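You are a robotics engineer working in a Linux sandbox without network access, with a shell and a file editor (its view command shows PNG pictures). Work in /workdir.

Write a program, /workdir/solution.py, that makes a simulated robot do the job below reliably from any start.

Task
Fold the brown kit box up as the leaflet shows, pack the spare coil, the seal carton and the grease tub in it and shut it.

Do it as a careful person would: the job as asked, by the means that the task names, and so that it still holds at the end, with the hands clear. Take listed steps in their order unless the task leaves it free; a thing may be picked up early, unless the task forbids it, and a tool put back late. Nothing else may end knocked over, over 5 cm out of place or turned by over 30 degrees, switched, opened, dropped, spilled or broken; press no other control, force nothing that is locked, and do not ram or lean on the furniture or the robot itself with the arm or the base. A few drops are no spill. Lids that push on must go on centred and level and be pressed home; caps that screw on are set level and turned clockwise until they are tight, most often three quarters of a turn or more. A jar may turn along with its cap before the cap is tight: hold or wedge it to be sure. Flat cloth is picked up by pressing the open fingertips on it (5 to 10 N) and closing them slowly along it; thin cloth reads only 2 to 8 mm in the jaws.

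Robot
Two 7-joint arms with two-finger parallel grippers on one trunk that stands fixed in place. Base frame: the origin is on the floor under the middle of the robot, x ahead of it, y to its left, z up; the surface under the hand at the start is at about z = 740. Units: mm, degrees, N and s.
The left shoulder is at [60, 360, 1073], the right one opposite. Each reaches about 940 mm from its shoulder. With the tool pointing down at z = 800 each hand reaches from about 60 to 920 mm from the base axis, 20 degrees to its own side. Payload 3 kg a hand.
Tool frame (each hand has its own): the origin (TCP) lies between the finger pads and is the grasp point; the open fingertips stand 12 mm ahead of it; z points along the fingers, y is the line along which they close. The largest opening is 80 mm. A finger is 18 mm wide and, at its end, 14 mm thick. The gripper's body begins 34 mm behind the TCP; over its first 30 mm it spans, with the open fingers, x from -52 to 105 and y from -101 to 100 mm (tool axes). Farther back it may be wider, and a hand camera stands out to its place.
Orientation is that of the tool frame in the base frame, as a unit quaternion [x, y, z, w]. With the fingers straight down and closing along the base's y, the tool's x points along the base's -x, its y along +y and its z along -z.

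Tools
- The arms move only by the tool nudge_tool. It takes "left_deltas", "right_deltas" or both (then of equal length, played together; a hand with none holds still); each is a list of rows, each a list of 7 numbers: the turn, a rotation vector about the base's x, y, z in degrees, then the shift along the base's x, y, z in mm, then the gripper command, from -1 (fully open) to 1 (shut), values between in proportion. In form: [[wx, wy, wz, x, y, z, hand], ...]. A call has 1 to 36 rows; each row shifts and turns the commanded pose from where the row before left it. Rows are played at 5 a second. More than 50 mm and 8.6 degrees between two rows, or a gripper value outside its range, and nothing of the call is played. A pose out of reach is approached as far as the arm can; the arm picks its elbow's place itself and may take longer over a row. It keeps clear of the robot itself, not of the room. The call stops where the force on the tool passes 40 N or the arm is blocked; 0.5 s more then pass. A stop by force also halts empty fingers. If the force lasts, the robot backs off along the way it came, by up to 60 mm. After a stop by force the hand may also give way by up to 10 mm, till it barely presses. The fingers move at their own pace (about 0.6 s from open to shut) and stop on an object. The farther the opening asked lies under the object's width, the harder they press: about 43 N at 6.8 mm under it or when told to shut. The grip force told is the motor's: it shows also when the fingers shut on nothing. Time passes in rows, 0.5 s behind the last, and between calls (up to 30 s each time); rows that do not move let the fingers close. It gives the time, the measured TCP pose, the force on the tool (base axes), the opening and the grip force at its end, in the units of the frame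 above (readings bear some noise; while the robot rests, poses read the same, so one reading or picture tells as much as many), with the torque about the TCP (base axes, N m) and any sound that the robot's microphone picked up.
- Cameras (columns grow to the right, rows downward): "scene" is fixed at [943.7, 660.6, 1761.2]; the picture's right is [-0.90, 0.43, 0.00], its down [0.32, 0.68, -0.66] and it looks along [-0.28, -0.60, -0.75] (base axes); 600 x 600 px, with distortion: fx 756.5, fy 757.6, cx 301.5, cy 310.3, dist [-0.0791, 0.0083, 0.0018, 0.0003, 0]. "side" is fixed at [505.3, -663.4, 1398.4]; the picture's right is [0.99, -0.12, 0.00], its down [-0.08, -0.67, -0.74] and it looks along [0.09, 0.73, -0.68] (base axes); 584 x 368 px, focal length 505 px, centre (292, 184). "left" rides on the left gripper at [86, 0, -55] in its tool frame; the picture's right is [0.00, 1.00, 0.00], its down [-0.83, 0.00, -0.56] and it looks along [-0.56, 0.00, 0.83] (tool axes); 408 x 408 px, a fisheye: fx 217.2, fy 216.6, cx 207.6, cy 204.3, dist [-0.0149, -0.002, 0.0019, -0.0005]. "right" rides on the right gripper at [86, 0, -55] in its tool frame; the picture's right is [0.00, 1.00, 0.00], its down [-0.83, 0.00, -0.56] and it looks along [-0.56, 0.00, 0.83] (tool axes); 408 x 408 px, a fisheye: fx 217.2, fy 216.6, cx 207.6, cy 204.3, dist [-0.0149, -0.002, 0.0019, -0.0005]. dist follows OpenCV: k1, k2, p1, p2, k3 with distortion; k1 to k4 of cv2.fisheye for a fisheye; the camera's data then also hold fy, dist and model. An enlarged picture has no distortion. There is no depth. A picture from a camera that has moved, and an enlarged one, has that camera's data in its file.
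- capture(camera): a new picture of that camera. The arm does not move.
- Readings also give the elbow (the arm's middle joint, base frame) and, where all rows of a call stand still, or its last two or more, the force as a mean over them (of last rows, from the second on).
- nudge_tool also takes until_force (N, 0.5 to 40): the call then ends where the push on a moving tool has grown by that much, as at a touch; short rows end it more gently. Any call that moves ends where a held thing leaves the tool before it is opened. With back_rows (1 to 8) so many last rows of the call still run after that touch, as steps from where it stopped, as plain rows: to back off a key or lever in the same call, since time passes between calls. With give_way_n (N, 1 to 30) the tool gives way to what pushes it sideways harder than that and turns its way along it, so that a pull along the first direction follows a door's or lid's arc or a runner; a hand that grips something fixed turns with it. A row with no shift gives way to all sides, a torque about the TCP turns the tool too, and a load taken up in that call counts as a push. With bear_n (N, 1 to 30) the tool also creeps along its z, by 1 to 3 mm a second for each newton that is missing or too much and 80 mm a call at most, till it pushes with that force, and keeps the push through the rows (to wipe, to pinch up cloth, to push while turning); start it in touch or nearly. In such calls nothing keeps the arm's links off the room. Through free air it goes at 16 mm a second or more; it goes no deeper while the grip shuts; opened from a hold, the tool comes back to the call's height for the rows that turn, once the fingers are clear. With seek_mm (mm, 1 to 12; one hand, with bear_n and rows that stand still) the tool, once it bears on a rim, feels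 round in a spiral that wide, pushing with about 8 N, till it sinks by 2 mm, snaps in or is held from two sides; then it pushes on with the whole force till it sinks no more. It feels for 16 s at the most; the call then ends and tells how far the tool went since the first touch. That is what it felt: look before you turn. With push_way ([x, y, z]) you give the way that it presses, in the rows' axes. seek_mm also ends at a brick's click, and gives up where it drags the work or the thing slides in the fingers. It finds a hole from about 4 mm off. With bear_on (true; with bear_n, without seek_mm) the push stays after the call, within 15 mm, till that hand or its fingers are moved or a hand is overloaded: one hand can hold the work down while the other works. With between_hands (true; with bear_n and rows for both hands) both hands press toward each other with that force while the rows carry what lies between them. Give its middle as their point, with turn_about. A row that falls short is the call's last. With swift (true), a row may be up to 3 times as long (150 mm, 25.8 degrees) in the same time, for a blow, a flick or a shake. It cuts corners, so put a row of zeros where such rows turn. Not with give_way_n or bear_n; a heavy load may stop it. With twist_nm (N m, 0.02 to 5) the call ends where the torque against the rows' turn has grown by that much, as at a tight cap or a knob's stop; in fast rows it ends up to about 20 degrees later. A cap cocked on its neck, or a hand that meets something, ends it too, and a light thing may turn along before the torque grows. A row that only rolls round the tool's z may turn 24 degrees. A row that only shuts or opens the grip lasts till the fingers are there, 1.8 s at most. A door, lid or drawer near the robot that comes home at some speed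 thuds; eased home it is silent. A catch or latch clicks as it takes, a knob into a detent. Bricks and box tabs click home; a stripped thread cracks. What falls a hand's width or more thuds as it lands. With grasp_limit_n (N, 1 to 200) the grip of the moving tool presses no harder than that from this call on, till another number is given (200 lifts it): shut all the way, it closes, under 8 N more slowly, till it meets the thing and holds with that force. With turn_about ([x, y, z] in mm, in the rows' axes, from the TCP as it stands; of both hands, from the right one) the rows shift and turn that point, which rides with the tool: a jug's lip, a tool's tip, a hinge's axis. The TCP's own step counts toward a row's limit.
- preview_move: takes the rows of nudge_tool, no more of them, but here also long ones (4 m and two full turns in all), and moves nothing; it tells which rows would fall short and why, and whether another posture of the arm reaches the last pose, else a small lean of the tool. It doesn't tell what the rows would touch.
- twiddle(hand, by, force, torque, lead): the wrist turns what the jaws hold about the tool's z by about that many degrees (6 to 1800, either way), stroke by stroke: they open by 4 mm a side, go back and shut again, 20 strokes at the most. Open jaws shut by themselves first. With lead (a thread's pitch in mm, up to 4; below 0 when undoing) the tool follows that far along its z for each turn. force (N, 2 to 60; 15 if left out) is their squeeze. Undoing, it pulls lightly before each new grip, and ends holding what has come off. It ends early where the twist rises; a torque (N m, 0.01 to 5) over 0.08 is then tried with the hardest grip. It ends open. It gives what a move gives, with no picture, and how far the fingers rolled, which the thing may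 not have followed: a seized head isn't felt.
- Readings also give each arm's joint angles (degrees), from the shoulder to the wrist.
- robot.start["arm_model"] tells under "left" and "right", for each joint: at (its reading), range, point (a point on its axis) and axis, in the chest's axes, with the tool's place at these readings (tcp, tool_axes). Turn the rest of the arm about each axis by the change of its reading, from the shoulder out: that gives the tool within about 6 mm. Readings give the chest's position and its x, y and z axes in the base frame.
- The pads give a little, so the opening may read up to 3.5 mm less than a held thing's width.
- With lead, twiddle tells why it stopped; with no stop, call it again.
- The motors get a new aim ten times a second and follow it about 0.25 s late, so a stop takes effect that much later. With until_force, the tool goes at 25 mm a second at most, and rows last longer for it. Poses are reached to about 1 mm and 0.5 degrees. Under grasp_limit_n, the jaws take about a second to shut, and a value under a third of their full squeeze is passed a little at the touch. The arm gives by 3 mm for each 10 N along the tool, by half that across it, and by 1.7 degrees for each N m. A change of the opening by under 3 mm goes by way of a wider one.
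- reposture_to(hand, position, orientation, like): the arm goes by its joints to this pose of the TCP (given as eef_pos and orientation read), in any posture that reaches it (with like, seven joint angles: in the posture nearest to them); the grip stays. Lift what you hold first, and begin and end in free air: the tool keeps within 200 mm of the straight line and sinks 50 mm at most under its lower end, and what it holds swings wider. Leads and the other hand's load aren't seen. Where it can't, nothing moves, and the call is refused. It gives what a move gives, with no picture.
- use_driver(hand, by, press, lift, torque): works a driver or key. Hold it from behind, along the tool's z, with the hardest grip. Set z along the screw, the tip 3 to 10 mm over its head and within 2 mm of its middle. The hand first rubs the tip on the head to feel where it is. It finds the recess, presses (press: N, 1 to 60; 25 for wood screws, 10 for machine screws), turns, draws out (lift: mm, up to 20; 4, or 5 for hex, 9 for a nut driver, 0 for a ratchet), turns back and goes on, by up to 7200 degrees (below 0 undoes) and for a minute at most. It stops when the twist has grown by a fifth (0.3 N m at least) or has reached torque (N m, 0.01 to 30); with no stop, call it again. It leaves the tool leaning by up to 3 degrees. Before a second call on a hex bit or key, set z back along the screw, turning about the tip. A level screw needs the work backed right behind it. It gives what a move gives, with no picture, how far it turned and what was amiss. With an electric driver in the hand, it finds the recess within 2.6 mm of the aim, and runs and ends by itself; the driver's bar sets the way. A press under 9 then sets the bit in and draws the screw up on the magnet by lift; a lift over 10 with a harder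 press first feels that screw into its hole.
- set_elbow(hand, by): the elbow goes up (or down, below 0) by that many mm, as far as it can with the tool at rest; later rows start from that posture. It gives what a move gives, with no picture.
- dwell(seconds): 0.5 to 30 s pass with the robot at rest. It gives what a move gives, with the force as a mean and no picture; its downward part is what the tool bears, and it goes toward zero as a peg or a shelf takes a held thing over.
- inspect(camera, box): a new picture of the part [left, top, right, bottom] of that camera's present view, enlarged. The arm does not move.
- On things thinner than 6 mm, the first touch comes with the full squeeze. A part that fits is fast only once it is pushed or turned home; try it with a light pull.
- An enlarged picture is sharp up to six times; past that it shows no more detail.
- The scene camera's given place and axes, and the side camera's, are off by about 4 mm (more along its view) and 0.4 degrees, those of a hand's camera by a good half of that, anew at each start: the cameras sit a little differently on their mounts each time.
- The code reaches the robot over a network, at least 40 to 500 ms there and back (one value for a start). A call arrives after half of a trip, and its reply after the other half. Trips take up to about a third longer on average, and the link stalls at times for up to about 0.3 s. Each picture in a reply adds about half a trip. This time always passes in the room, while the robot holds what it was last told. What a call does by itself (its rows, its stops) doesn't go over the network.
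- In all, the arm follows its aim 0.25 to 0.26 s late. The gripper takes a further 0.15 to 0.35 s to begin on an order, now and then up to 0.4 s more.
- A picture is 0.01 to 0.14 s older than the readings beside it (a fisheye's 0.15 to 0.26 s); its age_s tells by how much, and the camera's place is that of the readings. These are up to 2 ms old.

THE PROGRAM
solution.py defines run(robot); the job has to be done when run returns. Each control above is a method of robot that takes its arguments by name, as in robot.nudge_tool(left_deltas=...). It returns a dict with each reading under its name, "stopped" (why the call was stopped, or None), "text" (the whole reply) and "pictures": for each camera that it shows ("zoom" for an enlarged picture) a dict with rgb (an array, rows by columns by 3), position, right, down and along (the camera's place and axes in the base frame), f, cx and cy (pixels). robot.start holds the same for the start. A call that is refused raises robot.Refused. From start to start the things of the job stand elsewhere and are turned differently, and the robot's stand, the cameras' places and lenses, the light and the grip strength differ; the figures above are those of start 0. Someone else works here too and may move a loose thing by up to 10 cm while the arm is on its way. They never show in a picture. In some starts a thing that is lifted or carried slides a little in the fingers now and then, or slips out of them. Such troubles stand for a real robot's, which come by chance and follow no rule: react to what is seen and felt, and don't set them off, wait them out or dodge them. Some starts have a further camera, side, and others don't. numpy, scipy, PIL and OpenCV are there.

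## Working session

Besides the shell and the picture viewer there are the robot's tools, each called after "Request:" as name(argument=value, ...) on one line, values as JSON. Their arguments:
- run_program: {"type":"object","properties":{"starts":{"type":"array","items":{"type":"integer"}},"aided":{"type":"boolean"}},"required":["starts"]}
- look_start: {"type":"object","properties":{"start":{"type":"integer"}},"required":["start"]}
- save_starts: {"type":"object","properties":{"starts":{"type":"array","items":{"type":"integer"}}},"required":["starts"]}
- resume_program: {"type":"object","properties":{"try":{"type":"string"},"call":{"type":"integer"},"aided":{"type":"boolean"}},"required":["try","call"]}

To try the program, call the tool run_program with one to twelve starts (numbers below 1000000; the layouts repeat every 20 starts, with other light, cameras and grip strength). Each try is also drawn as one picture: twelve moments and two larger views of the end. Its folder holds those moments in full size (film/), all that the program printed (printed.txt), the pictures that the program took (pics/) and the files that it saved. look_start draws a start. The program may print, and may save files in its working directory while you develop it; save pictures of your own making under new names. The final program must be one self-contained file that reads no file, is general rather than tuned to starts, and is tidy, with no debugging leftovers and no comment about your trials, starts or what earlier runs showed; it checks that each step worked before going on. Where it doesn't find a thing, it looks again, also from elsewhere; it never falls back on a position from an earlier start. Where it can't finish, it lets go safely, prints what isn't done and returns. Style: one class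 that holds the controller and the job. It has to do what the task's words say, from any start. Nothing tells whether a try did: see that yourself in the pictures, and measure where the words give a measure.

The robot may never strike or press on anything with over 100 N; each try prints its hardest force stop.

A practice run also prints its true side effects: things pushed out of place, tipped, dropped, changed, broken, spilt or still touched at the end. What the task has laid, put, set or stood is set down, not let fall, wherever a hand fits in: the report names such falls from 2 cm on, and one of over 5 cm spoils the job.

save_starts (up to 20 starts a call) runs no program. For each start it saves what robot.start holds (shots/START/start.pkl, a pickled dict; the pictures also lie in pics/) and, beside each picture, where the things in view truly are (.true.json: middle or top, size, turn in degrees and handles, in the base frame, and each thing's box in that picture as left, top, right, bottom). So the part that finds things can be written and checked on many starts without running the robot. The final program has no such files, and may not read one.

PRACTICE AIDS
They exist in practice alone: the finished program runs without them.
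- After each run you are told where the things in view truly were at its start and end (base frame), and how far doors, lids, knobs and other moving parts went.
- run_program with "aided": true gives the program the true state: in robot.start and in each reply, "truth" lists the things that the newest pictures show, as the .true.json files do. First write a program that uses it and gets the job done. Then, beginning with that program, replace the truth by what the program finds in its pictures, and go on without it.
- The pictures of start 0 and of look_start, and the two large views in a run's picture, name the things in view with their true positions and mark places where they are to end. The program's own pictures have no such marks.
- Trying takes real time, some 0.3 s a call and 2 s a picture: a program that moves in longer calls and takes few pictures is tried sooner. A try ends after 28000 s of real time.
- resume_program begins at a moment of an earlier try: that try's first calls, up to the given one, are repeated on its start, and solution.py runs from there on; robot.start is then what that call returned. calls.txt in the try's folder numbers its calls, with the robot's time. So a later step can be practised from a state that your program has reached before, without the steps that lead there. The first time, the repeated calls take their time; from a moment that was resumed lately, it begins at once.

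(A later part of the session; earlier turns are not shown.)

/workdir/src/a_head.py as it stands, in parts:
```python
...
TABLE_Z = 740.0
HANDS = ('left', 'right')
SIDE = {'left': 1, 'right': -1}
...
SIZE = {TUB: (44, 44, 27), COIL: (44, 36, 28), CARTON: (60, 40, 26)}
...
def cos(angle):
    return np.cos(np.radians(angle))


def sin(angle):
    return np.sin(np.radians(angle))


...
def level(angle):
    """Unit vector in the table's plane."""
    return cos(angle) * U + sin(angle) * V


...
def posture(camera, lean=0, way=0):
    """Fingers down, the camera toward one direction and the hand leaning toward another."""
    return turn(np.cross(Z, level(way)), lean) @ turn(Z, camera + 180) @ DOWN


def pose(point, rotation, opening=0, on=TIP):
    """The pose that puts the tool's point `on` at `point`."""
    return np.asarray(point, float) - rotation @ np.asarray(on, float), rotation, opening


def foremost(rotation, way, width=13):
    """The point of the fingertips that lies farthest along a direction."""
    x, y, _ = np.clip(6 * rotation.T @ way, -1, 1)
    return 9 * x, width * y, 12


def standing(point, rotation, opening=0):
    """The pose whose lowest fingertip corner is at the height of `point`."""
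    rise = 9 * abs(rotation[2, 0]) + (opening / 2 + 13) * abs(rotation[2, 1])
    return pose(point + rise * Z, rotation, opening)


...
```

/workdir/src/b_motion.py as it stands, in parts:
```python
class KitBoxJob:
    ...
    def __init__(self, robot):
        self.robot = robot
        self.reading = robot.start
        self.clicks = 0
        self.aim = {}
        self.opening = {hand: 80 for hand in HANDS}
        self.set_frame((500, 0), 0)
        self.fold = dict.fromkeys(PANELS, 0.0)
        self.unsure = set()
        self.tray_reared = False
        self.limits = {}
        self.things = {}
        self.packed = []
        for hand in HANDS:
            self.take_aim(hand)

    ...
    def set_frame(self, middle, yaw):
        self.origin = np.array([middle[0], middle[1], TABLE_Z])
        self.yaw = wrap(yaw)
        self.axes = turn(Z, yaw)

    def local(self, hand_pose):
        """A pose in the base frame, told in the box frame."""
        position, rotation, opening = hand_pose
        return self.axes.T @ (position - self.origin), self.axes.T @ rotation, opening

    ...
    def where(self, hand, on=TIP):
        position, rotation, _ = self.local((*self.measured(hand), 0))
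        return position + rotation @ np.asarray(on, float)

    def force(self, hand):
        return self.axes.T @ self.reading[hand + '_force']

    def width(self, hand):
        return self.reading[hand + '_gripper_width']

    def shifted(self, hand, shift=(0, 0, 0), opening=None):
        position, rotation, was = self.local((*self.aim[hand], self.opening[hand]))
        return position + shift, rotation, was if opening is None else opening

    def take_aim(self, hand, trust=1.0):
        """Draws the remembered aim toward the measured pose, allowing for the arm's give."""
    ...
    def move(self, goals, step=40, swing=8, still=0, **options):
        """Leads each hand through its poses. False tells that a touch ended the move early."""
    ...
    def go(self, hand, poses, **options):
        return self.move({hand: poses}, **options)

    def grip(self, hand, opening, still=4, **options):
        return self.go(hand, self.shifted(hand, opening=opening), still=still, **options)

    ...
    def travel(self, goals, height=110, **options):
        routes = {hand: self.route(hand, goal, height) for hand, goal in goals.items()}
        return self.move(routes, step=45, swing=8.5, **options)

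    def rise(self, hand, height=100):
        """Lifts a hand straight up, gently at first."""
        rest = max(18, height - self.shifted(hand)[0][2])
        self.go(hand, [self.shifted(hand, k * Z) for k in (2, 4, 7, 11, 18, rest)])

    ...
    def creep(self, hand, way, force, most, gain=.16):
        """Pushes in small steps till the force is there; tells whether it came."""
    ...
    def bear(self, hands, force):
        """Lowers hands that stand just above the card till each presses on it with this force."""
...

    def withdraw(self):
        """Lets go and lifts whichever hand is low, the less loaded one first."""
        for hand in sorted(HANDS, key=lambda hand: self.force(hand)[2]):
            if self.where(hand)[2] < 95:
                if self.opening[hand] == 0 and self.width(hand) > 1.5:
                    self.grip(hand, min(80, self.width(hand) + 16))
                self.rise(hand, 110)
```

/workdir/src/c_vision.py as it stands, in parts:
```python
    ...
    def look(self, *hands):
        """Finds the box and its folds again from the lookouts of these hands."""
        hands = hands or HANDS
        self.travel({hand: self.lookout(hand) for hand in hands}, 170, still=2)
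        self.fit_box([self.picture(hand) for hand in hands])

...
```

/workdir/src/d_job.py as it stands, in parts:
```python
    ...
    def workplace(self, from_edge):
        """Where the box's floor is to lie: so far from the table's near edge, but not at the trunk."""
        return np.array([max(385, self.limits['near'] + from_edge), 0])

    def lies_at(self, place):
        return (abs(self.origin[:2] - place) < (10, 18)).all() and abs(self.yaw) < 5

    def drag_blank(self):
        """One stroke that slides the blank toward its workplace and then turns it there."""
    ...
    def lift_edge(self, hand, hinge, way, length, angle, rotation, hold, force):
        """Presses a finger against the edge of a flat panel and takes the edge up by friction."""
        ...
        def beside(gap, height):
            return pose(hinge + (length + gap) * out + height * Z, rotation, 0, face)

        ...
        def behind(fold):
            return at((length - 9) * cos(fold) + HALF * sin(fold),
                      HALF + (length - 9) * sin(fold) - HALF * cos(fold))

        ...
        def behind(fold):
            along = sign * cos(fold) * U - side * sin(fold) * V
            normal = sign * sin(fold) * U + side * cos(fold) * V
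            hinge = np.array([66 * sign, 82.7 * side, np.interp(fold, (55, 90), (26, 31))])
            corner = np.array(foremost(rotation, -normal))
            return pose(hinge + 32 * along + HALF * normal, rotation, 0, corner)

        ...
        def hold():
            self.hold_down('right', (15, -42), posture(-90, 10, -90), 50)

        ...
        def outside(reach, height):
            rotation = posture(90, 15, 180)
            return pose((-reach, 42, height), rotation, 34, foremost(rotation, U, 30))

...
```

```bash
cd /workdir && cat src/d_job.py
```

```text
    # ---------------------------------------------------------------- the job, step by step

    def insist(self, what, done, step, tries=4):
        """Repeats a step till a fresh look shows that it has worked."""
        for _ in range(tries):
            if done():
                return
            try:
                step()
            except InterruptedError:
                pass
            self.withdraw()
            self.look()
        if not done():
            raise RuntimeError('could not ' + what)

    def workplace(self, from_edge):
        """Where the box's floor is to lie: so far from the table's near edge, but not at the trunk."""
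        return np.array([max(385, self.limits['near'] + from_edge), 0])

    def lies_at(self, place):
        return (abs(self.origin[:2] - place) < (10, 18)).all() and abs(self.yaw) < 5

    def drag_blank(self):
        """One stroke that slides the blank toward its workplace and then turns it there."""
        shift = np.r_[self.workplace(140) + (50, 0), TABLE_Z] - self.origin - 50 * self.axes[:, 0]
        twist = np.clip(-1.4 * self.yaw, -100, 100)
        self.park('left')
        self.hold_down('right', (50, 0), posture(225 - twist / 2 - self.yaw), 78, 10)
        position, rotation, opening = self.shifted('right', 1.08 * self.axes.T @ shift)
        self.go('right', [(position, rotation, opening), (position, turn(Z, twist) @ rotation, opening)],
                step=8, swing=2)
        self.set_frame(self.origin + shift + 50 * (self.axes[:, 0] - level(self.yaw + .6 * twist)),
                       self.yaw + .6 * twist)

    def lift_edge(self, hand, hinge, way, length, angle, rotation, hold, force):
        """Presses a finger against the edge of a flat panel and takes the edge up by friction."""
        out = level(way)
        face = foremost(rotation, -out)

        def beside(gap, height):
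            return pose(hinge + (length + gap) * out + height * Z, rotation, 0, face)

        def edge(at):
            return (length * cos(at) + HALF * sin(at)) * out + length * sin(at) * Z

        self.travel({hand: beside(6, 14)})
        self.go(hand, beside(4, 6), step=2)
        self.go(hand, beside(4, -1.5), step=1.5, until_force=2)
        hold()
        if not self.creep(hand, -out, force, 12):
            raise InterruptedError('the finger misses the edge')
        marks = [0, *range(6, angle - 1, 8), angle]
        for start, end in zip(marks, marks[1:]):
            ease = out * np.clip((self.force(hand) @ out - force) * .12, -.6, .6)
            self.go(hand, [self.shifted(hand, edge(at) - edge(start) + ease)
                           for at in np.linspace(start, end, 4)[1:]], step=5, still=2)
            force *= .9
        self.go(hand, self.shifted(hand, (length * (1 - cos(angle)) + 9) * out), step=5)

    def overfold(self, hand, hinge, way, length, angle, rotation):
        """Pushes a raised panel upright and far beyond, as it springs back by some two fifths."""
        out = level(way)
        face = foremost(rotation, -out)

        def at(reach, height):
            return pose(hinge + reach * out + height * Z, rotation, 0, face)

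        def behind(fold):
            return at((length - 9) * cos(fold) + HALF * sin(fold),
                      HALF + (length - 9) * sin(fold) - HALF * cos(fold))

        self.travel({hand: at(length + 10, 8)})
        self.go(hand, [at(HALF + length * cos(fold), max(4, length * sin(fold) - 9))
                       for fold in range(25, 91, 5)], step=4)
        self.go(hand, [behind(fold) for fold in np.linspace(95, angle, 14)], step=4, still=2)
        self.wait(5)
        self.go(hand, [behind(fold) for fold in np.linspace(angle - 5, 70, 9)] + [at(28, length - 7)], step=8)

    def crease(self, hand, panel, hinge, way, length, goal, least, lifter, pusher, hold, force=14):
        """Folds a short panel up so that it rests near the goal angle."""
        hinge, pushes = np.r_[hinge, 0], [goal / .55]

        def step():
            if self.fold[panel] < 12:
                self.lift_edge(hand, hinge, way, length, 50, lifter, hold, force)
                self.expect(panel, 22)
            else:
                hold()
            self.look(hand)
            if self.fold[panel] < 12:
                return
            if self.fold[panel] > 50:
                pushes.append(pushes[-1] + 1.5 * (goal - self.fold[panel]))
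            self.expect(panel, goal)
            self.overfold(hand, hinge, way, length, min(pushes[-1], 172), pusher)

        self.insist('fold the ' + panel, lambda: self.fold[panel] > least, step)

    def fold_side(self, hand):
        side = SIDE[hand]
        self.crease(hand, hand + ' side', (0, 81.5 * side), 90 * side, 43.5, 89, 78,
                    posture(180), posture(90 * side, 8, 90 * side),
                    lambda: self.hold_down(OTHER[hand], (0, -45 * side), posture(-90 * side, 10, -90 * side), 50))

    def fold_ear(self, hand, end):
        """Swings an ear in across the floor. The finger rises as it goes, to keep the ear off the floor."""
        side, sign = SIDE[hand], {'front': -1, 'back': 1}[end]
        panel, rotation = f'{hand} {end} ear', posture(90 - 90 * sign)

        def behind(fold):
            along = sign * cos(fold) * U - side * sin(fold) * V
            normal = sign * sin(fold) * U + side * cos(fold) * V
            hinge = np.array([66 * sign, 82.7 * side, np.interp(fold, (55, 90), (26, 31))])
            corner = np.array(foremost(rotation, -normal))
            return pose(hinge + 32 * along + HALF * normal, rotation, 0, corner)

        def step():
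            if end == 'front':
                self.hold_down(OTHER[hand], (160, 0), posture(0, 10, 0), 78, 20)
            else:
                self.hold_down(OTHER[hand], (-115, 0), posture(180), 78, 20)
            self.look(hand)
            self.travel({hand: behind(-50)})
            self.expect(panel, 40)
            self.go(hand, [behind(fold) for fold in range(-40, 71, 10)], step=7)
            if self.go(hand, [behind(fold) for fold in range(75, 151, 5)], step=4, until_force=8):
                self.wait(3)
                self.expect(panel, 87)
                self.go(hand, [behind(fold) for fold in range(140, 60, -10)], step=7)
            else:
                self.go(hand, behind(40), step=7)

        self.insist('fold the ' + panel, lambda: self.fold[panel] > 70, step)

    def raise_front(self):
        """Breaks the crease of the front wall, so that the wall's far edge stays off the table."""
        hinge, length, rotation = np.array([-69, 42, 0]), 94, posture(90)
        face = foremost(rotation, U)

        def hold():
            self.hold_down('right', (15, -42), posture(-90, 10, -90), 50)

        def at(reach, height):
            return pose(hinge - reach * U + height * Z, rotation, 0, face)

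        if self.fold['front wall'] < 5:
            self.lift_edge('left', hinge, 180, length, 38, rotation, hold, 7)
        else:
            hold()
        self.expect('front wall', 18)
        self.travel({'left': at(length + 8, 10)}, 40)
        self.go('left', at(length + 4, 1.5), step=1.5)
        self.creep('left', U, 5, 14, .25)
        self.go('left', [at(length * cos(fold) - 1, max(1.5, length * sin(fold) - 16))
                         for fold in range(15, 61, 5)], step=3, still=2)
        self.go('left', self.shifted('left', -55 * U), step=6)

    def roll_front(self):
        """Stands the front wall up and rolls its inner half over the ears, between the open fingers."""
        def outside(reach, height):
            rotation = posture(90, 15, 180)
            return pose((-reach, 42, height), rotation, 34, foremost(rotation, U, 30))

        def rolling(fold):
            lean = min(15, (150 - fold) / 3)
            rotation, outer = posture(90, lean, 180), 13 * (fold < 90 - lean)
            crease = -69 * U + 44.9 * Z + 6.1 * steep(90 - min(fold, 80))
            point = crease + (25 - fold / 25 + outer) * steep(90 - fold) + HALF * steep(180 - fold)
            return pose(point + 42 * V, rotation, 34, foremost(rotation, U, 17 + outer))

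        self.hold_down('right', (160, -20), posture(0, 15, 0), 78)
        self.look('left')
        self.travel({'left': outside(178, 20)})
        for panel in ('front wall', 'wall top', 'inner wall'):
            self.expect(panel, 90)
        self.go('left', [outside(75.4 + 94 * cos(fold), max(20, 94 * sin(fold) - 18))
                         for fold in range(25, 76, 5)], step=6)
        self.go('left', [rolling(fold) for fold in range(0, 151, 10)], step=3, still=2)
        self.go('left', pose((-64, 42, 18), posture(90), 34), step=2, still=2)
        self.rise('right')
        self.park('right')
        self.go('left', pose((-64, 42, 10), posture(90), 34), step=1, still=2)
        self.grip('left', 20)
        self.pinch('left', 6, 10.5)
        self.grip('left', 0, 3, grasp_limit_n=20)
        self.clicks = 0
        for _ in range(5):
            self.go('left', self.shifted('left', -2.5 * Z), step=.5, still=2)
            if self.force('left')[2] > 26 or self.clicks > 1:
                break
        self.go('left', self.shifted('left', 2 * Z), step=.5, still=2, grasp_limit_n=9)
        rotation = posture(-90, 12, -90)
        self.travel({'right': standing(np.array([-65, -120, 70]), rotation)})
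        self.go('right', standing(np.array([-65, -58, 54]), rotation), step=8)
        self.creep('right', -Z, 30, 20, .3)
        self.rise('right')
        self.park('right')

    def wall_grip(self, opening, tilt, height=13):
        """The left hand astride the front wall of a tray that is reared by `tilt`."""
        return reared(pose((-66, 42, height), posture(90), opening), tilt)

    def seize_front_wall(self, tilt):
        self.park('right')
        self.travel({'left': self.wall_grip(44, tilt, 80)}, 190)
        self.go('left', self.wall_grip(44, tilt), step=8, still=1)
        self.pinch('left', 6, 11.5)

    def slide_tray(self, place):
        """Takes the tray that the left hand holds to a place, and sets it straight."""
        self.set_frame(place, 0)
        self.go('left', self.wall_grip(0, 0), step=8, swing=2, still=2)

    def fold_back_wall(self):
        """Tips the tray upright over the back wall. It then rests half reared, with the lid flat."""
        self.seize_front_wall(0)
        self.slide_tray(self.workplace(20))
        self.expect('back wall', 40)
        self.go('left', [self.wall_grip(0, tilt) for tilt in np.linspace(0, 88, 25)[1:]], still=2)
        self.wait(3)
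        self.go('left', [self.wall_grip(0, tilt) for tilt in range(84, 47, -4)], still=2)
        self.grip('left', 40)
        self.tray_reared = True
        self.go('left', self.wall_grip(40, 48, 75), step=10)
        self.rise('left', 210)

    def fold_wing(self, hand):
        side = SIDE[hand]
        self.crease(hand, hand + ' wing', (198, 77.5 * side), 90 * side, 34.5, WING, 87,
                    posture(0), posture(90 * side, 10, 90 * side),
                    lambda: self.hold_down(OTHER[hand], (200, -48 * side), posture(-90 * side, 15, -90 * side), 40))

    def fold_flap(self):
        self.crease('right', 'flap', (240.5, -48), 0, 34, FLAP, FLAP - 15, posture(-90), posture(-90, 8, -90),
                    lambda: self.hold_down('left', (178, 46), posture(90, 15, 90), 30, 28), 17)

    def lower_tray(self):
        """Sets the tray back on its floor, wholly on the table."""
        tilt = self.fold['back wall'] * self.tray_reared
        self.seize_front_wall(tilt)
        self.go('left', [self.wall_grip(0, at) for at in np.linspace(tilt, 0, 14)[1:]], still=2)
        self.tray_reared = False
        self.unsure.add('back wall')
        self.slide_tray(self.workplace(85))
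        self.grip('left', 34)

    def pick_up(self, hand, thing):
        """Grips a thing, the carton by its ends, and lifts it a little; tells where it stood."""
        middle, yaw = self.locate(hand, thing)
        camera = 180 + wrap(yaw + 90, 180 if thing == CARTON else 90) * (thing != TUB)

        def over(height, opening):
            return self.local(pose((*middle, TABLE_Z + height), posture(camera), opening))

        self.travel({hand: over(40, 80)})
        if not self.go(hand, over(8, 80), step=5, until_force=8):
            raise InterruptedError('a finger lands on the ' + thing)
        self.pinch(hand, SIZE[thing][1 - (thing == CARTON)] - 5, SIZE[thing][0] + 4, 20)
        self.rise(hand, 60)

    def set_down(self, hand, thing, route):
        """Carries a thing along poses that end just above its place, lowers it till it stands, lets go."""
        for goal in route:
            self.travel({hand: goal}, goal[0][2])
            if self.width(hand) < SIZE[thing][1] - 8:
                raise InterruptedError('the ' + thing + ' has slipped out')
        self.go(hand, self.shifted(hand, (30 - self.where(hand)[2]) * Z), step=8)
        self.go(hand, self.shifted(hand, -25 * Z), step=2, until_force=3)
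        self.grip(hand, min(80, self.width(hand) + 10))
        self.rise(hand, 110)

    def hand_for(self, thing):
        return 'left' if self.things[thing][1] > 0 else 'right'

    def room(self, spots):
        """How far these spots are from where the blank will sweep and the hands will work."""
        place = self.workplace(140)
        start, end = self.origin[:2] + 50 * self.axes[:2, 0], place + (50, 0)
        sweep = ([(start + k * (end - start), self.yaw) for k in np.linspace(0, 1, 12)]
                 + [(end, self.yaw * k) for k in np.linspace(0, 1, 30)])
        gaps = [abs(spots[:, 1] - place[1]) - 150]
        for middle, yaw in sweep:
            u, v = turn(Z, -yaw)[:2, :2] @ (spots - middle).T
            gaps.append(np.hypot(np.maximum(abs(u - 6) - 219, 0), np.maximum(abs(v) - 125, 0)))
        return np.min(gaps, axis=0)

    def in_the_way(self, thing):
        return self.room(self.things[thing][None])[0] < 45

    def move_aside(self, thing):
        hand, limits = self.hand_for(thing), self.limits
        spots = np.mgrid[limits['near'] + 40:limits['near'] + 400:10,
                         limits['right'] + 35:limits['left'] - 35:5].reshape(2, -1).T
        cost = np.linalg.norm(spots - self.things[thing], axis=1) + 20 * np.maximum(62 - self.room(spots), 0)
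        for other in SIZE.keys() - {thing}:
            cost += 20 * np.maximum(110 - np.linalg.norm(spots - self.things[other], axis=1), 0)
        spot = spots[cost.argmin()]
        self.park(OTHER[hand])
        self.pick_up(hand, thing)
        self.set_down(hand, thing, [self.local(pose((*spot, TABLE_Z + 48), posture(180)))])
        self.things[thing] = spot

    def pack(self, thing):
        hand = self.hand_for(thing)
        u, v = PLACE[thing]
        self.park(OTHER[hand])
        self.pick_up(hand, thing)
        beside = self.where(hand)[1]
        self.set_down(hand, thing, [pose((u, beside, 72), posture(180)), pose((u, v, 72), posture(180))])
        self.things[thing] = (self.origin + self.axes @ (u, v, 0))[:2]

    def is_packed(self, thing):
        u, v, _ = self.axes.T @ (np.r_[self.things[thing], 0] - self.origin)
        return abs(u) < 55 and abs(v) < 60

    def shut_lid(self):
        """The right hand swings the lid over; the left steadies the tray, then guides the flap in."""
        slant = posture(180, 35, 180)

        def on_lid(angle):
            wall = min(angle, 90)
            rotation = posture(0, np.interp(angle, (80, 130), (15, 40)), 0)
            root, normal = 69 * U + HALF * Z + 43.5 * steep(wall), steep(angle - 90)
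            nose = foremost(rotation, -normal, 0)
            if angle < 75:
                return pose(root + 129 * steep(angle) + HALF * normal + 20 * rotation[:, 2], rotation, 50, nose)
            reach = np.interp(angle, (75, 120, 150), (108, 90, 65))
            return pose(root + reach * steep(angle) + HALF * normal, rotation, 50, nose)

        def astride(height, opening):
            return pose((-28, 81.5, 25) + height * steep(125), slant, opening)

        def guide(u, z):
            return pose((u, 0, z), slant, 50, foremost(slant, U, 0))

        start = self.fold['back wall'] - 8
        position, rotation, opening = on_lid(start)
        self.travel({'left': astride(50, 30), 'right': (position + 25 * U, rotation, opening)}, 190)
        self.go('left', astride(0, 30), step=6, still=1)
        self.pinch('left', 1, 5)
        self.go('right', [on_lid(angle) for angle in np.linspace(start, 120, 30)], step=8, still=2)
        self.grip('left', 22)
        self.go('left', [astride(45, 22), guide(-90, 75), guide(-80, 40)], step=12)
        self.go('left', guide(-71.5, 38), step=2)
        self.go('right', [on_lid(angle) for angle in range(123, 157, 3)], step=4, still=2)
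        self.go('left', [guide(-85, 40), guide(-85, 72)], step=6)
        self.go('left', guide(-53, 72), step=2, still=1)
        for angle, u, z in ((160, -54, 66), (164, -55, 61), (168, -56, 59)):
            self.move({'left': guide(u, z), 'right': on_lid(angle)}, step=1.5, still=2)
        self.go('left', guide(-80, 62), step=3, still=1)
        for angle in (172, 175, 178, 180, 182, 184):
            self.go('right', on_lid(angle), step=1, still=2)
            if self.force('right')[2] > 15:
                break
        self.go('left', standing(np.array([-50, 0, 62]), slant, 50), step=6)
        self.creep('left', -Z, 20, 24, .3)
        self.wait(3)
        for panel in ('back wall', 'lid', 'flap'):
            self.expect(panel, 90)
        self.rise('right')
        self.rise('left')

    def fold_box(self):
        for hand in HANDS[::-1]:
            self.fold_side(hand)
        for hand in HANDS:
            for end in ('front', 'back'):
                self.fold_ear(hand, end)
        self.insist('raise the front wall', lambda: self.fold['front wall'] > 13, self.raise_front)
        self.insist('lock the front wall', lambda: self.clicks > 0 and self.fold['front wall'] > 80,
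                    self.roll_front, 1)
        self.insist('fold the back wall', lambda: self.fold['back wall'] > 25, self.fold_back_wall, 2)
        for hand in HANDS:
            self.fold_wing(hand)
        self.fold_flap()
        self.insist('set the tray down', lambda: not self.tray_reared and self.lies_at(self.workplace(85)),
                    self.lower_tray)

    def work(self):
        self.survey()
        for thing in SIZE:
            self.insist('clear the ' + thing + ' away', lambda: not self.in_the_way(thing),
                        lambda: self.move_aside(thing))
        self.look()
        self.insist('lay the blank straight', lambda: self.lies_at(self.workplace(140)), self.drag_blank, 12)
        self.calibrate()
        self.look()
        self.fold_box()
        for thing in SIZE:
            self.insist('pack the ' + thing, lambda: self.is_packed(thing), lambda: self.pack(thing))
        self.insist('shut the lid', lambda: self.fold['lid'] > 80, self.shut_lid, 1)

    def run(self):
        try:
            self.work()
        except (RuntimeError, InterruptedError, self.robot.Refused) as trouble:
            print('The job is not done:', trouble)
            self.withdraw()


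def run(robot):
    KitBoxJob(robot).run()
```

```bash
cd /workdir && cat dev/build.sh dev/trace.py dev/stub.py dev/e.py dev/cam.py
```

```text
#!/bin/bash
# usage: build.sh [dev files...] ; final program when none are given
cd /workdir; cat src/*.py > solution.py
[ $# -gt 0 ] && cat dev/trace.py "$@" >> solution.py
python3 -m py_compile solution.py


# ======================= dev harness
import os, sys, pickle, traceback, contextlib
np.set_printoptions(precision=1, suppress=True, linewidth=200)
START = int(os.getcwd().split('start')[-1]) if 'start' in os.getcwd() else 0
TN = {'lid flap': 'flap', 'left lid wing': 'left wing', 'right lid wing': 'right wing'}
def short(k): return ''.join(w[0] for w in k.split())
class Trace(KitBoxJob):
    def __init__(s, robot):
        s.T = {}; s.shown = {}; s.n = 0; s.fails = 0; s.tyaw = None
        super().__init__(robot); s.eat(robot.start)
    def eat(s, r):
        for t in r.get('truth', []) or []:
            k = t['name'].replace('brown kit box', '').strip(); s.T[TN.get(k, k)] = t
    def true_pose(s):
        b = s.T['']; yaw = b['yaw'] + 90
        if s.tyaw is None:
            k = [k for k in ('flap', 'lid', 'back wall', 'front wall', 'wall top', 'inner wall') if k in s.T]
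            if not k: return np.array(b['centre']), yaw, b['tilt']
            k = k[0]; d = (np.array(s.T[k]['centre']) - b['centre']) * (1 if k in ('flap', 'lid', 'back wall') else -1); s.tyaw = np.degrees(np.arctan2(d[1], d[0]))
        s.tyaw += wrap(yaw - s.tyaw, 180)
        return np.array(b['centre']) + level(s.tyaw) * 69 * (cos(b['tilt']) - 1), s.tyaw, b['tilt']
    def say(s, tag, force=False):
        ch = {k: t['now'] for k, t in s.T.items() if 'now' in t and abs(t['now'] - s.shown.get(k, 0)) > 2.5}
        if not (ch or force): return
        s.shown.update(ch); o = ''
        if '' in s.T:
            c, yaw, tilt = s.true_pose(); d = s.axes.T @ (c - s.origin); o = f'd{d[0]:.0f},{d[1]:.0f},{wrap(yaw - s.yaw):.0f}' + (f' t{tilt}' if tilt else '')
        F = ' '.join(h[0].upper() + ','.join(f'{x:.0f}' for x in s.force(h)) for h in HANDS if np.linalg.norm(s.force(h)) > 2.4)
        print(f"{s.reading['time_s']:.0f}", tag, '|', *[f'{short(k)}={v:.0f}' for k, v in sorted(ch.items())], '|', o, F, *[l for l in s.reading['text'].splitlines() if 'heard' in l], flush=True)
    def caller(s):
        f = sys._getframe(2)
        while f.f_code.co_name in ('go', 'grip', 'travel', 'move', 'rise', 'creep', 'pinch', 'park', 'wait'): f = f.f_back
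        return f'{f.f_code.co_name}:{f.f_lineno}'
    def move(s, goals, **kw):
        try: ok = super().move(goals, **kw)
        except InterruptedError as e:
            s.eat(s.reading); s.say('!! ' + s.caller() + ' ' + str(e)[:150] + ' '.join(l[50:220] for l in s.reading['text'].splitlines() if 'out of reach' in l) + str([s.where(h) for h in goals]), True); raise
        s.eat(s.reading); s.say(s.caller(), 'heard' in s.reading['text'] or s.verbose); return ok
    verbose = False; most_fails = 3
    def insist(s, what, done, step, tries=4):
        n = [0]
        def st():
            if n[0] and 'straight' not in what:
                s.fails += 1
                if s.fails > s.most_fails: raise RuntimeError('too many')
            n[0] += 1; s.say('## ' + what + (' AGAIN' if n[0] > 1 else '') + ' J ' + ' '.join(','.join(f'{x:.0f}' for x in s.reading[h + '_joint angles']) for h in HANDS), True)
            try: step()
            except InterruptedError as e: s.say('!! ' + str(e)[:30] + f" w={s.width('left')},{s.width('right')}", True); raise
        super().insist(what, done, st, tries)
    def picture(s, hand):
        r = s.robot.capture(camera=hand); s.eat(r); p = dict(r['pictures'][hand]); p['hand'] = hand; p['tool'] = s.measured(hand); return p
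    def keep(s, kind, pics, **more):
        s.n += 1
        pickle.dump(dict(kind=kind, pics=pics, T=dict(s.T), pose=s.true_pose() if '' in s.T else None, origin=s.origin, yaw=s.yaw, fold=dict(s.fold), unsure=set(s.unsure), reared=s.tray_reared, things=dict(s.things), **more), open(f'v{s.n:03d}_{kind}.pkl', 'wb'))
    def zoom(s, name, pt=(0, 0, 40), r=150, cam='scene'):
        p = s.robot.start['pictures'][cam]
        d = s.origin + s.axes @ pt - p['position']; z = d @ p['along']; x = p['cx'] + p['f'] * (d @ p['right']) / z; y = p['cy'] + p['f'] * (d @ p['down']) / z; k = r * p['f'] / z
        h, w = p['rgb'].shape[:2]; r = s.robot.inspect(camera=cam, box=[int(max(0, x - k)), int(max(0, y - k)), int(min(w, x + k)), int(min(h, y + k))])
        s.eat(r); cv2.imwrite(name + '.png', list(r['pictures'].values())[0]['rgb'][:, :, ::-1])
def launch(cls, robot):
    with open('log.txt', 'w') as f, contextlib.redirect_stdout(f):
        try:
            j = cls(robot); j.run(); j.shown = {}; j.say('END', True)
        except Exception: print(traceback.format_exc())
EDGES = [347, 250, 245, 248, 353, 262, 358, 253, 357, 310, 362, 352, 263, 398, 365, 300, 253, 305, 389, 345]
class Stub(Trace):
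    def truth_in(s):
        s.eat(s.robot.capture(camera='scene'))
    def adopt(s):
        c, yaw, tilt = s.true_pose(); s.set_frame(c, yaw)
        for k in PANELS:
            if k in s.T: s.fold[k] = s.T[k]['now']
        for k in SIZE:
            if k in s.T: s.things[k] = np.array(s.T[k]['centre'][:2])
        s.unsure = set()
    def fit_box(s, pics): s.truth_in(); s.keep('box', pics); s.adopt()
    def fit_mounts(s, pics): s.keep('mount', pics)
    def fit_table(s, pics):
        s.truth_in(); s.keep('table', pics); s.adopt(); s.limits = dict(near=EDGES[START % 20], right=-290, left=325)
    def locate(s, hand, thing):
        s.travel({hand: s.local(pose((*(s.things[thing] + (20, 0)), TABLE_Z + 130), posture(180), 80))}, 130, still=2)
        s.keep('thing', [s.picture(hand)], thing=thing); t = s.T[thing]
        return np.array(t['centre'][:2]), t['yaw'] + 90 * (t['size'][0] < t['size'][1])
class E(Stub):
    def work(s):
        s.survey(); sg=-1
        for n,step,half in ((8,2.5,80),(8,2.5,80),(14,2.5,80),(14,2.5,80),(8,5,80),(8,5,80),(14,2.5,100),(14,5,100),(5,2.5,100)):
            s.truth_in(); s.adopt(); c0,y0,_=s.true_pose(); out=[n,step,half]; m=c0+10*level(y0); m[2]=TABLE_Z
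            def P(h,a,z): return s.local(standing(m+half*level(90*SIDE[h]+a)+z*Z,posture(90*SIDE[h]+a,10,90*SIDE[h]+a)))
            try:
                s.travel({h:P(h,-15*sg,12) for h in HANDS}); s.move({h:P(h,-15*sg,4) for h in HANDS},step=2,still=2); s.bear(HANDS,n)
                dz={h:s.shifted(h)[0][2]-P(h,-15*sg,0)[0][2] for h in HANDS}
                for a in (0,15):
                    s.move({h:[P(h,(a-k)*sg,dz[h]) for k in (10,5,0)] for h in HANDS},step=step); c1,y1,_=s.true_pose(); out+=['|',round(y1-y0),s.force('left'),s.force('right')]
                out+=[(c1+10*level(y1)-m)[:2]]
            except InterruptedError: pass
            print(*out); s.move({h:[s.shifted(h,k*Z) for k in (2,4,8,30)] for h in HANDS}); sg=-sg
        s.park('left')
        for k in range(4):
            s.truth_in(); s.adopt(); c0,y0,_=s.true_pose(); g=1 if k%2 else -1; R=posture(180); face=foremost(R,-g*V); piv=np.array([-70,0,0.])
            A=lambda a,v,z: pose(piv+turn(Z,-g*a)@np.array([260,g*v,z]),turn(Z,-g*a)@R,0,face)
            try:
                s.travel({'right':A(0,120,12)}); s.go('right',A(0,120,5),step=2); s.go('right',A(0,120,-2),step=1.5,until_force=2)
                z=s.where('right')[2]
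                s.go('right',[A(a,113,z) for a in (0,5,10,15,20)],step=4,**({'bear_n':2} if k>1 else {})); c1,y1,_=s.true_pose(); print('push',k,round(y1-y0),s.axes.T@(c1-c0),s.force('right'),s.where('right'))
            except InterruptedError: pass
            s.take_aim('right'); s.rise('right',40)
def run(robot): launch(E, robot)
import numpy as np, cv2
def project(pic,P):
    d=np.asarray(P,float)-pic['position']
    x,y,z=d@pic['right'],d@pic['down'],d@pic['along']
    m=pic.get('model'); k=pic.get('dist')
    if m=='fisheye':
        r=np.hypot(x,y)+1e-9; t=np.arctan2(r,z)
        s=t*(1+k[0]*t**2+k[1]*t**4+k[2]*t**6+k[3]*t**8)/r
        a,b=x*s,y*s
    else:
        a,b=x/z,y/z
        if k is not None:
            r2=a*a+b*b; s=1+k[0]*r2+k[1]*r2**2+k[4]*r2**3
            a,b=a*s+2*k[2]*a*b+k[3]*(r2+2*a*a),b*s+k[2]*(r2+2*b*b)+2*k[3]*a*b
    return np.stack([pic['f']*a+pic['cx'],pic.get('fy',pic['f'])*b+pic['cy']],-1)
def ortho(pic,c,yaw,us,vs,z,off=-0.5):
    U,V=np.meshgrid(us,vs); a=np.radians(yaw)
    P=np.stack([c[0]+U*np.cos(a)-V*np.sin(a),c[1]+U*np.sin(a)+V*np.cos(a),U*0+z],-1)
    q=(project(pic,P)+off).astype(np.float32)
    return cv2.remap(pic['rgb'],q[...,0],q[...,1],cv2.INTER_CUBIC)
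```

```bash
cd /workdir && python3 - <<'EOF'
import re
p='src/d_job.py'; s=open(p).read()
def rep(a,b):
    global s
    assert s.count(a)==1,(s.count(a),a)
    s=s.replace(a,b)
rep("""            try:
                step()
            except InterruptedError:
                pass
            self.withdraw()
            self.look()
""","""            try:
                step()
                self.withdraw()
                self.look()
            except InterruptedError:
                self.recover()
                self.look()
""")
a=s.index("    def workplace("); b=s.index("    def lies_at(")
s=s[:a]+'''    def workplace(self, from_edge):
        """Where the box's floor is to lie: so far from the table's near edge, but not at the trunk."""
        return np.array([max(380 + .3 * from_edge, self.limits['near'] + from_edge),
                         min(0, self.limits['left'] - 260)])

'''+s[b:]
a=s.index("    def drag_blank("); b=s.index("    def lift_edge(")
s=s[:a]+'''    def drag_blank(self):
        """One stroke of both hands that slides the blank to its workplace and turns it there."""
        start, goal = self.origin + 10 * self.axes[:, 0], np.r_[self.workplace(140) + (10, 0), TABLE_Z]
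        twist = np.clip(-1.25 * self.yaw, -50, 50)
        height = dict.fromkeys(HANDS, 12)

        def on_blank(hand, middle, part):
            way = 90 * SIDE[hand] + part * twist
            return self.local(standing(middle + 90 * level(way) + height[hand] * Z, posture(way, 10, way)))

        self.travel({hand: on_blank(hand, start, -.5) for hand in HANDS})
        self.move({hand: self.shifted(hand, -8 * Z) for hand in HANDS}, step=2, still=2)
        self.bear(HANDS, 7)
        for hand in HANDS:
            height[hand] += self.shifted(hand)[0][2] - on_blank(hand, start, 0)[0][2]
        end = start + 1.04 * (goal - start)
        self.move({hand: on_blank(hand, end, -.5) for hand in HANDS}, step=5)
        self.move({hand: [on_blank(hand, end, part) for part in np.linspace(-.4, .5, 10)] for hand in HANDS},
                  step=2.7)
        self.move({hand: [self.shifted(hand, k * Z) for k in (2, 4, 8, 30)] for hand in HANDS})
        self.set_frame(goal - 10 * level(self.yaw + .75 * twist), self.yaw + .75 * twist)

'''+s[b:]
rep("""        hold()
        if not self.creep(hand, -out, force, 12):
            raise InterruptedError('the finger misses the edge')
""","""        self.go(hand, beside(4, max(self.where(hand)[2], 0) + .5), step=1, still=1)
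        hold()
        self.creep(hand, -out, force, 12)
""")
rep("[goal / .55]","[goal / .59 + 5]")
rep("43.5, 89, 78,","43.5, 87, 78,")
rep("""            self.travel({hand: behind(-50)})""","""            self.travel({hand: behind(-70)})""")
rep("range(-40, 71, 10)","range(-60, 71, 10)")
rep("lambda: self.fold[panel] > 70, step)","lambda: self.fold[panel] > 74, step)")
rep("""    def raise_front(self):""","""    def front_height(self):
        \"\"\"How high the far edge of the front wall's inner half stands.\"\"\"
        bends = np.cumsum([self.fold[panel] for panel in ('front wall', 'wall top', 'inner wall')])
        return sin(bends) @ (43.5, 6.1, 44.4)

    def raise_front(self):""")
rep("if self.fold['front wall'] < 5:","if self.front_height() < 8:")
rep("lambda: self.fold['front wall'] > 13, self.raise_front)","lambda: self.front_height() > 23, self.raise_front)")
rep("""        def outside(reach, height):
            rotation = posture(90, 15, 180)
            return pose((-reach, 42, height), rotation, 34, foremost(rotation, U, 30))
""","""        def outside(reach, height):
            lean, opening = np.interp(reach, (110, 160), (15, 0)), np.interp(reach, (110, 160), (34, 0))
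            rotation = posture(90, lean, 180)
            return pose((-reach, 42, height), rotation, opening, foremost(rotation, U, 13 + opening / 2))
""")
rep("""        self.travel({'left': outside(178, 20)})""","""        self.travel({'left': outside(176, 12)})""")
rep("""        self.go('left', [outside(75.4 + 94 * cos(fold), max(20, 94 * sin(fold) - 18))
                         for fold in range(25, 76, 5)], step=6)""","""        self.go('left', [outside(75.4 + 94 * cos(fold), max(12, 94 * sin(fold) - 18))
                         for fold in range(15, 76, 5)], step=5)""")
open(p,'w').write(s)

p='src/b_motion.py'; s=open(p).read()
a=s.index("    def withdraw(")
s=s[:a]+'''    def put_down(self, hand):
        """Lowers the thing in the hand till it stands, and lets go."""
        self.go(hand, self.shifted(hand, (-2 - self.where(hand)[2]) * Z), step=2.5, until_force=3)
        self.grip(hand, min(80, self.width(hand) + 10))
        self.carrier = None

    def withdraw(self):
        """Lets go and lifts whichever hand is low, the less loaded one first."""
        if self.carrier:
            self.put_down(self.carrier)
        for hand in sorted(HANDS, key=lambda hand: self.force(hand)[2]):
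            if self.where(hand)[2] < 95:
                if self.opening[hand] == 0 and self.width(hand) > 1.5:
                    self.grip(hand, min(80, self.width(hand) + 16))
                self.rise(hand, 110)

    def recover(self):
        """After a blocked move: frees the hands and brings the arms back to their first posture."""
        for _ in range(3):
            try:
                self.withdraw()
                for hand in sorted(HANDS, key=lambda hand: -self.where(hand)[2]):
                    self.rise(hand, 200)
                break
            except InterruptedError:
                continue
        for hand in HANDS:
            try:
                self.reading = self.robot.reposture_to(
                    hand=hand, position=[480, 280 * SIDE[hand], TABLE_Z + 260], orientation=[0, 1, 0, 0],
                    like=self.robot.start[hand + '_joint angles'])
            except self.robot.Refused:
                continue
        for hand in HANDS:
            self.take_aim(hand)
'''
rep("        self.packed = []\n","        self.carrier = None\n")
open(p,'w').write(s)

p='src/d_job.py'; s=open(p).read()
rep("""        self.rise(hand, 60)

""","""        self.carrier = hand
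        self.rise(hand, 60)

""")
rep("""        self.go(hand, self.shifted(hand, -25 * Z), step=2, until_force=3)
        self.grip(hand, min(80, self.width(hand) + 10))
""","""        self.put_down(hand)
""")
rep("""            if self.width(hand) < SIZE[thing][1] - 8:
""","""            if self.width(hand) < SIZE[thing][1] - 8:
                self.carrier = None
""")
rep("""        spot = spots[cost.argmin()]""","""        cost += 20 * np.maximum(SIDE[hand] * (self.workplace(0)[1] - spots[:, 1]), 0)
        cost += 20 * np.maximum(abs(spots[:, 0] - 500) - 200, 0)
        spot = spots[cost.argmin()]""")
rep("return 'left' if self.things[thing][1] > 0 else 'right'","return 'left' if self.things[thing][1] > self.workplace(0)[1] else 'right'")
open(p,'w').write(s)
EOF
cat dev/t1.py; cat runs/040_start60/log.txt | tail -60; ls runs | tail -20
```

```text
import pickle,glob,sys,numpy as np,cv2
sys.path.insert(0,'dev')
from cam import *
fs=sorted(glob.glob('runs/04[0-2]*/v001_table.pkl')); rows=[]
for f in fs[:5]:
    v=pickle.load(open(f,'rb')); col=[]
    for p in v['pics']:
        xs=np.arange(1000,150,-3.); ys=np.arange(500,-520,-3.)
        im=ortho(p,(0,0),0,xs,ys,741).transpose(1,0,2).copy(); L=np.log(cv2.GaussianBlur(im.astype(np.float32),(0,0),.8)+4)
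        s=L[...,0]-L[...,2]; t=L[...,1]-.5*(L[...,0]+L[...,2])
        col+=[cv2.applyColorMap(np.clip((s+.1)*300,0,255).astype(np.uint8),cv2.COLORMAP_TURBO)]
        if p['hand']=='right': col+=[cv2.applyColorMap(np.clip(t*1200+128,0,255).astype(np.uint8),cv2.COLORMAP_TURBO)]
    rows.append(np.vstack(col))
cv2.imwrite('/tmp/m.png',np.hstack(rows))
556 lift_edge:359 | fw=26 | d3,0,0 L-4,2,-0 R-1,-2,22
558 lift_edge:362 | fw=6 iw=-0 wt=-1 | d3,0,0 R-1,-2,21
581 raise_front:458 | fw=32 iw=13 wt=34 | d4,0,0 L-2,2,2 R0,-2,21
584 raise_front:460 | fw=11 iw=0 wt=13 | d4,0,0 R-1,-1,21
591 ## raise the front wall AGAIN el 1378 1379 | | d0,0,0 
603 raise_front:455 | fw=1 iw=-3 wt=7 | d0,0,0 R-6,-4,26
605 raise_front:456 | fw=9 wt=10 | d0,0,0 R-5,-3,24
618 raise_front:458 | fw=42 iw=7 wt=26 | d2,1,0 R-2,-2,24
620 raise_front:460 | fw=17 iw=1 wt=13 | d2,1,0 R-2,-2,23
628 ## lock the front wall el 1376 1381 | | d0,0,0 
650 roll_front:480 | fw=49 iw=10 wt=32 | d1,0,0 L-2,0,3 R-4,-3,23
661 roll_front:482 | fw=86 iw=50 lfe=89 ls=88 rfe=89 wt=80 | d1,1,0 L7,-1,4 R-5,-2,23
664 roll_front:483 | iw=54 wt=93 | d1,1,0 L2,1,4 R-5,-1,22
666 roll_front:484 | iw=46 | d-8,-0,0 
670 roll_front:485 | rs=89 | d-8,-0,0 
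673 roll_front:486 | wt=96 | d-9,-0,0 L-1,-0,3
675 roll_front:487 | iw=61 | d-3,-0,0 
678 roll_front:488 | fw=90 iw=109 wt=71 | d3,0,0 L-1,1,3
683 roll_front:492 | iw=105 wt=75 | d3,0,0 L-3,2,15
685 roll_front:492 | iw=100 wt=80 | d4,0,0 L-3,2,21 heard: click, click
708 roll_front:499 | iw=96 wt=85 | d4,0,0 L2,-1,8 R-4,-6,21
713 roll_front:500 | iw=93 wt=88 | d4,0,0 L-0,-1,6
723 ## fold the back wall el 1372 1378 | | d0,0,0 
743 fold_back_wall:523 | bw=84 lbe=89 rbe=89 | d4,-1,0 t86 
750 fold_back_wall:525 | bw=48 lbe=86 rbe=86 | d-1,-2,0 t48 
752 fold_back_wall:526 | bw=39 | d-1,-2,0 t39 
760 ## fold the left wing el 1375 1394 | | d0,0,0 t39 
797 lift_edge:359 | lw=3 | d1,0,0 t39 L1,15,-1 R-9,-4,26
799 lift_edge:359 | lw=12 | d1,0,0 t39 L1,11,-2 R-6,-4,25
800 lift_edge:359 | lw=22 | d1,0,0 t39 L2,11,-1 R-7,-6,26
802 lift_edge:359 | lw=27 | d1,0,0 t39 L1,11,0 R-5,-4,25
804 lift_edge:359 | lw=39 | d1,0,0 t39 L-1,10,2 R-6,-5,26
805 lift_edge:359 | lw=48 | d1,0,0 t39 L0,9,3 R-6,-5,26
807 lift_edge:359 | lw=54 | d1,0,0 t39 L1,6,2 R-6,-5,26
809 lift_edge:362 | lw=24 | d1,0,0 t39 R-7,-5,25
820 overfold:377 | lw=82 | d0,0,0 t39 L2,4,0 R-5,-5,25
824 overfold:379 | lw=165 | d0,0,0 t39 L2,1,3 R-6,-4,25
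833 overfold:381 | lw=97 | d0,0,0 t39 R-5,-4,25
840 ## fold the right wing el 1376 1395 | | d0,0,0 t38 
876 lift_edge:359 | rw=4 | d0,0,0 t38 L-3,4,23 R1,-13,-0
877 lift_edge:359 | rw=11 | d0,0,0 t38 L-3,3,23 R-0,-12,-1
879 lift_edge:359 | rw=20 | d0,0,0 t38 L-4,4,23 R-0,-12,-1
881 lift_edge:359 | rw=28 | d0,0,0 t38 L-4,4,23 R-1,-10,1
882 lift_edge:359 | rw=39 | d0,0,0 t38 L-4,4,23 R-3,-12,4
884 lift_edge:359 | rw=47 | d0,0,0 t38 L-4,3,23 R-2,-10,4
886 lift_edge:359 | rw=50 | d0,0,0 t38 L-3,4,24 R-2,-8,3
887 lift_edge:362 | rw=23 | d0,0,0 t38 L-3,4,23
898 overfold:377 | rw=82 | d0,0,0 t38 L-3,2,24 R-0,-5,-0
902 overfold:379 | rw=166 | d0,0,0 t38 L-2,3,23 R1,-1,3
911 overfold:381 | rw=98 | d0,0,0 t38 L-3,3,24
918 ## fold the flap el 1379 1396 | | d0,0,0 t38 
943 lift_edge:354 | f=3 | d0,0,0 t38 L-10,5,29 R6,1,0
953 !! the finger misses the edge w=29.5,0.1 | | d-1,2,-1 t38 L-10,2,28 R14,-1,-0
956 withdraw:268 | f=9 | d-1,2,-1 t38 L-9,2,29
962 ## fold the flap AGAIN el 1376 1398 | | d0,0,0 t38 
988 lift_edge:354 | f=12 | d0,0,0 t38 L-5,5,28 R7,-1,1
992 !! the finger misses the edge w=30.5,0.0 | | d0,0,0 t38 L-6,4,28 R10,-2,2
995 withdraw:268 | f=16 | d0,0,0 t38 L-5,4,28
The job is not done: too many
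1001 END | bw=38 f=16 fw=89 iw=93 lbe=85 lfe=90 ls=90 lw=97 rbe=85 rfe=90 rs=90 rw=98 wt=86 | d0,0,0 t38 
036_start20
037_start0
037_start20
038_start0
038_start20
038_start40
039_start0
040_start13
040_start14
040_start18
040_start2
040_start4
040_start60
041_start11
041_start22
041_start3
041_start9
042_start16
042_start17
042_start6
```

```bash
cd /workdir && python3 - <<'EOF'
import json,glob
for s in range(20):
    d={}
    for f in glob.glob(f'shots/{s}/pics/*.true.json')+glob.glob(f'shots/{s}/*.true.json'):
        j=json.load(open(f))
        j=j if isinstance(j,list) else j.get('things',j)
        for t in j: d[t['name']]=t
    if s==0: print([ (k,v) for k,v in d.items() if 'kit box ' not in k])
    print(s,*[f"{k[-6:]}:{v['centre'][0]:.0f},{v['centre'][1]:.0f},{v.get('yaw',0):.0f}" for k,v in sorted(d.items()) if 'kit box ' not in k and 'centre' in v])
EOF
```

```text
[('brown kit box', {'name': 'brown kit box', 'centre': [551.0, -33.0, 741.0], 'size': [163.0, 138.0, 3.0], 'yaw': -101.0, 'tilt': 0, 'foot_top_z': [740.0, 743.0], 'box': [31, 111, 111, 195]}), ('spare coil', {'name': 'spare coil', 'centre': [527.0, 181.0, 754.0], 'size': [36.0, 44.0, 28.0], 'yaw': 120.0, 'tilt': 0, 'foot_top_z': [740.0, 768.0], 'box': [152, 125, 184, 160]}), ('seal carton', {'name': 'seal carton', 'centre': [693.0, 196.0, 753.0], 'size': [60.0, 40.0, 26.0], 'yaw': 73.0, 'tilt': 0, 'foot_top_z': [740.0, 766.0], 'box': [165, 206, 198, 234]}), ('grease tub', {'name': 'grease tub', 'centre': [635.0, -268.0, 754.0], 'size': [44.0, 44.0, 27.0], 'yaw': 151.0, 'tilt': 0, 'foot_top_z': [740.0, 767.0], 'box': [6, 189, 22, 208]}), ('locating ring', {'name': 'locating ring', 'centre': [538.0, 402.0, 745.0], 'size': [42.0, 42.0, 11.0], 'yaw': 90.0, 'tilt': 0, 'foot_top_z': [740.0, 751.0], 'box':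 [280, 137, 305, 162]}), ('sprue bush', {'name': 'sprue bush', 'centre': [628.0, 407.0, 761.0], 'size': [22.0, 22.0, 34.0], 'yaw': -90.0, 'tilt': 0, 'foot_top_z': [744.0, 777.0], 'box': [285, 192, 297, 206]}), ('spacer block', {'name': 'spacer block', 'centre': [443.0, 457.0, 757.0], 'size': [24.0, 58.0, 34.0], 'yaw': -90.0, 'tilt': 0, 'foot_top_z': [740.0, 774.0], 'box': [312, 84, 349, 125]}), ('lifting eye', {'name': 'lifting eye', 'centre': [688.0, 407.0, 773.0], 'size': [35.0, 19.0, 51.0], 'yaw': -90.0, 'tilt': 0, 'foot_top_z': [747.0, 798.0], 'box': [279, 216, 294, 232]})]
0 it box:551,-33,-101 se tub:635,-268,151 ng eye:688,407,-90 g ring:538,402,90 carton:693,196,73  block:443,457,-90 e coil:527,181,120 e bush:628,407,-90
1 it box:390,-89,-114 se tub:425,-312,148 pillar:528,317,-90 ng eye:588,257,-90 g ring:438,252,90 holder:558,317,-90 spring:588,317,-90 carton:531,97,-155 e coil:427,167,-111 e bush:528,257,-90
2 it box:473,-91,-87 se tub:370,-325,88 pillar:528,367,-90 ng eye:588,307,-90 g ring:438,302,90 holder:558,367,-90 spring:588,367,-90 carton:621,98,0 e coil:474,64,155 e bush:528,307,-90
3 it box:412,-26,-23 se tub:563,-177,168 pillar:528,467,-90 ng eye:588,407,-90 g ring:438,402,90 holder:558,467,-90 spring:588,467,-90 carton:359,291,37 e coil:663,337,160 e bush:528,407,-90
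4 it box:573,26,-104 insert:538,415,-90 se tub:629,-245,106 ng eye:688,357,-90 g ring:538,352,90 carton:719,180,-41  block:443,407,-90 e coil:573,183,147 e bush:628,357,-90
5 it box:458,-85,-102 se tub:516,-310,111 pillar:528,317,-90 eaflet:858,-210,-89 ng eye:588,257,-90 holder:558,317,-90 spring:588,317,-90 carton:637,60,18 e coil:360,112,30 e bush:528,257,-90
6 it box:501,-19,-81 insert:538,477,-90 se tub:731,-208,0 pillar:628,477,-90 ng eye:688,357,-90 g ring:538,352,90 holder:658,417,-90 spring:688,417,-90 carton:448,188,98  block:443,477,-90 e coil:554,274,-129 e bush:628,357,-90
7 it box:469,36,-83 insert:438,427,-90 se tub:458,-159,169 pillar:528,427,-90 ng eye:588,307,-90 g ring:438,302,90 holder:558,367,-90 spring:588,427,-90 carton:377,203,-110  block:343,357,-90 e coil:591,187,-26 e bush:528,307,-90
8 it box:548,43,-120 insert:538,415,-90 se tub:505,-140,-63 pillar:628,477,-90 ng eye:688,357,-90 g ring:538,352,90 holder:658,417,-90 spring:688,417,-90 carton:546,239,4  block:443,407,-90 e coil:686,205,122 e bush:628,357,-90
9 it box:448,-30,-119 insert:488,415,-90 se tub:482,-263,146 pillar:578,417,-90 ng eye:638,357,-90 g ring:488,352,90 holder:608,417,-90 spring:638,417,-90 carton:676,196,65 e coil:700,80,-46 e bush:578,357,-90
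10 it box:515,-59,-95 insert:538,427,-90 se tub:574,-288,76 pillar:628,367,-90 ng eye:688,307,-90 g ring:538,302,90 holder:658,367,-90 carton:715,163,172  block:443,427,-90 e coil:565,165,-142 e bush:628,307,-90
11 it box:622,-6,-156 se tub:458,-99,-92 pillar:628,467,-90 ng eye:688,407,-90 g ring:538,402,90 spring:688,467,-90 carton:663,307,137 e coil:424,155,-179 e bush:628,407,-90
12 it box:478,80,-84 insert:438,415,-90 se tub:412,-257,-128 pillar:528,417,-90 ng eye:588,357,-90 g ring:438,352,90 spring:588,417,-90 carton:573,278,-40  block:343,407,-90 e coil:373,263,-15 e bush:528,357,-90
13 it box:588,-136,-88 insert:588,315,-90 se tub:653,-320,-125 pillar:678,377,-90 ng eye:738,257,-90 g ring:588,252,90 holder:708,317,-90 spring:738,317,-90 carton:493,162,170 e coil:616,134,9 e bush:678,257,-90
14 it box:589,60,-110 insert:538,465,-90 se tub:526,-262,34 pillar:628,527,-90 ng eye:688,407,-90 g ring:538,402,90 holder:658,467,-90 spring:688,467,-90 carton:534,322,-36  block:443,457,-90 e coil:456,232,-113 e bush:628,407,-90
15 it box:464,-97,-78 se tub:601,-244,30 pillar:578,367,-90 ng eye:638,307,-90 spring:638,367,-90 carton:602,189,127 e coil:431,193,3 e bush:578,307,-90
16 it box:399,-71,-125 se tub:550,-339,68 pillar:528,427,-90 ng eye:588,307,-90 g ring:438,302,90 holder:558,367,-90 spring:588,427,-90 carton:581,73,7 e coil:670,158,-61 e bush:528,307,-90
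17 it box:480,-23,-87 se tub:609,-229,-6 pillar:578,417,-90 ng eye:638,357,-90 g ring:488,352,90 holder:608,417,-90 spring:638,417,-90 carton:680,170,151 e coil:395,175,60 e bush:578,357,-90
18 it box:707,-101,87 se tub:618,-287,105 g ring:588,302,90 carton:679,137,109  block:493,357,-90 e coil:563,164,-12 e bush:678,307,-90
19 it box:547,-63,-103 insert:538,365,-90 se tub:506,-337,171 ng eye:688,307,-90 g ring:538,302,90 carton:470,219,-147  block:443,357,-90 e coil:745,145,-26 e bush:628,307,-90
```

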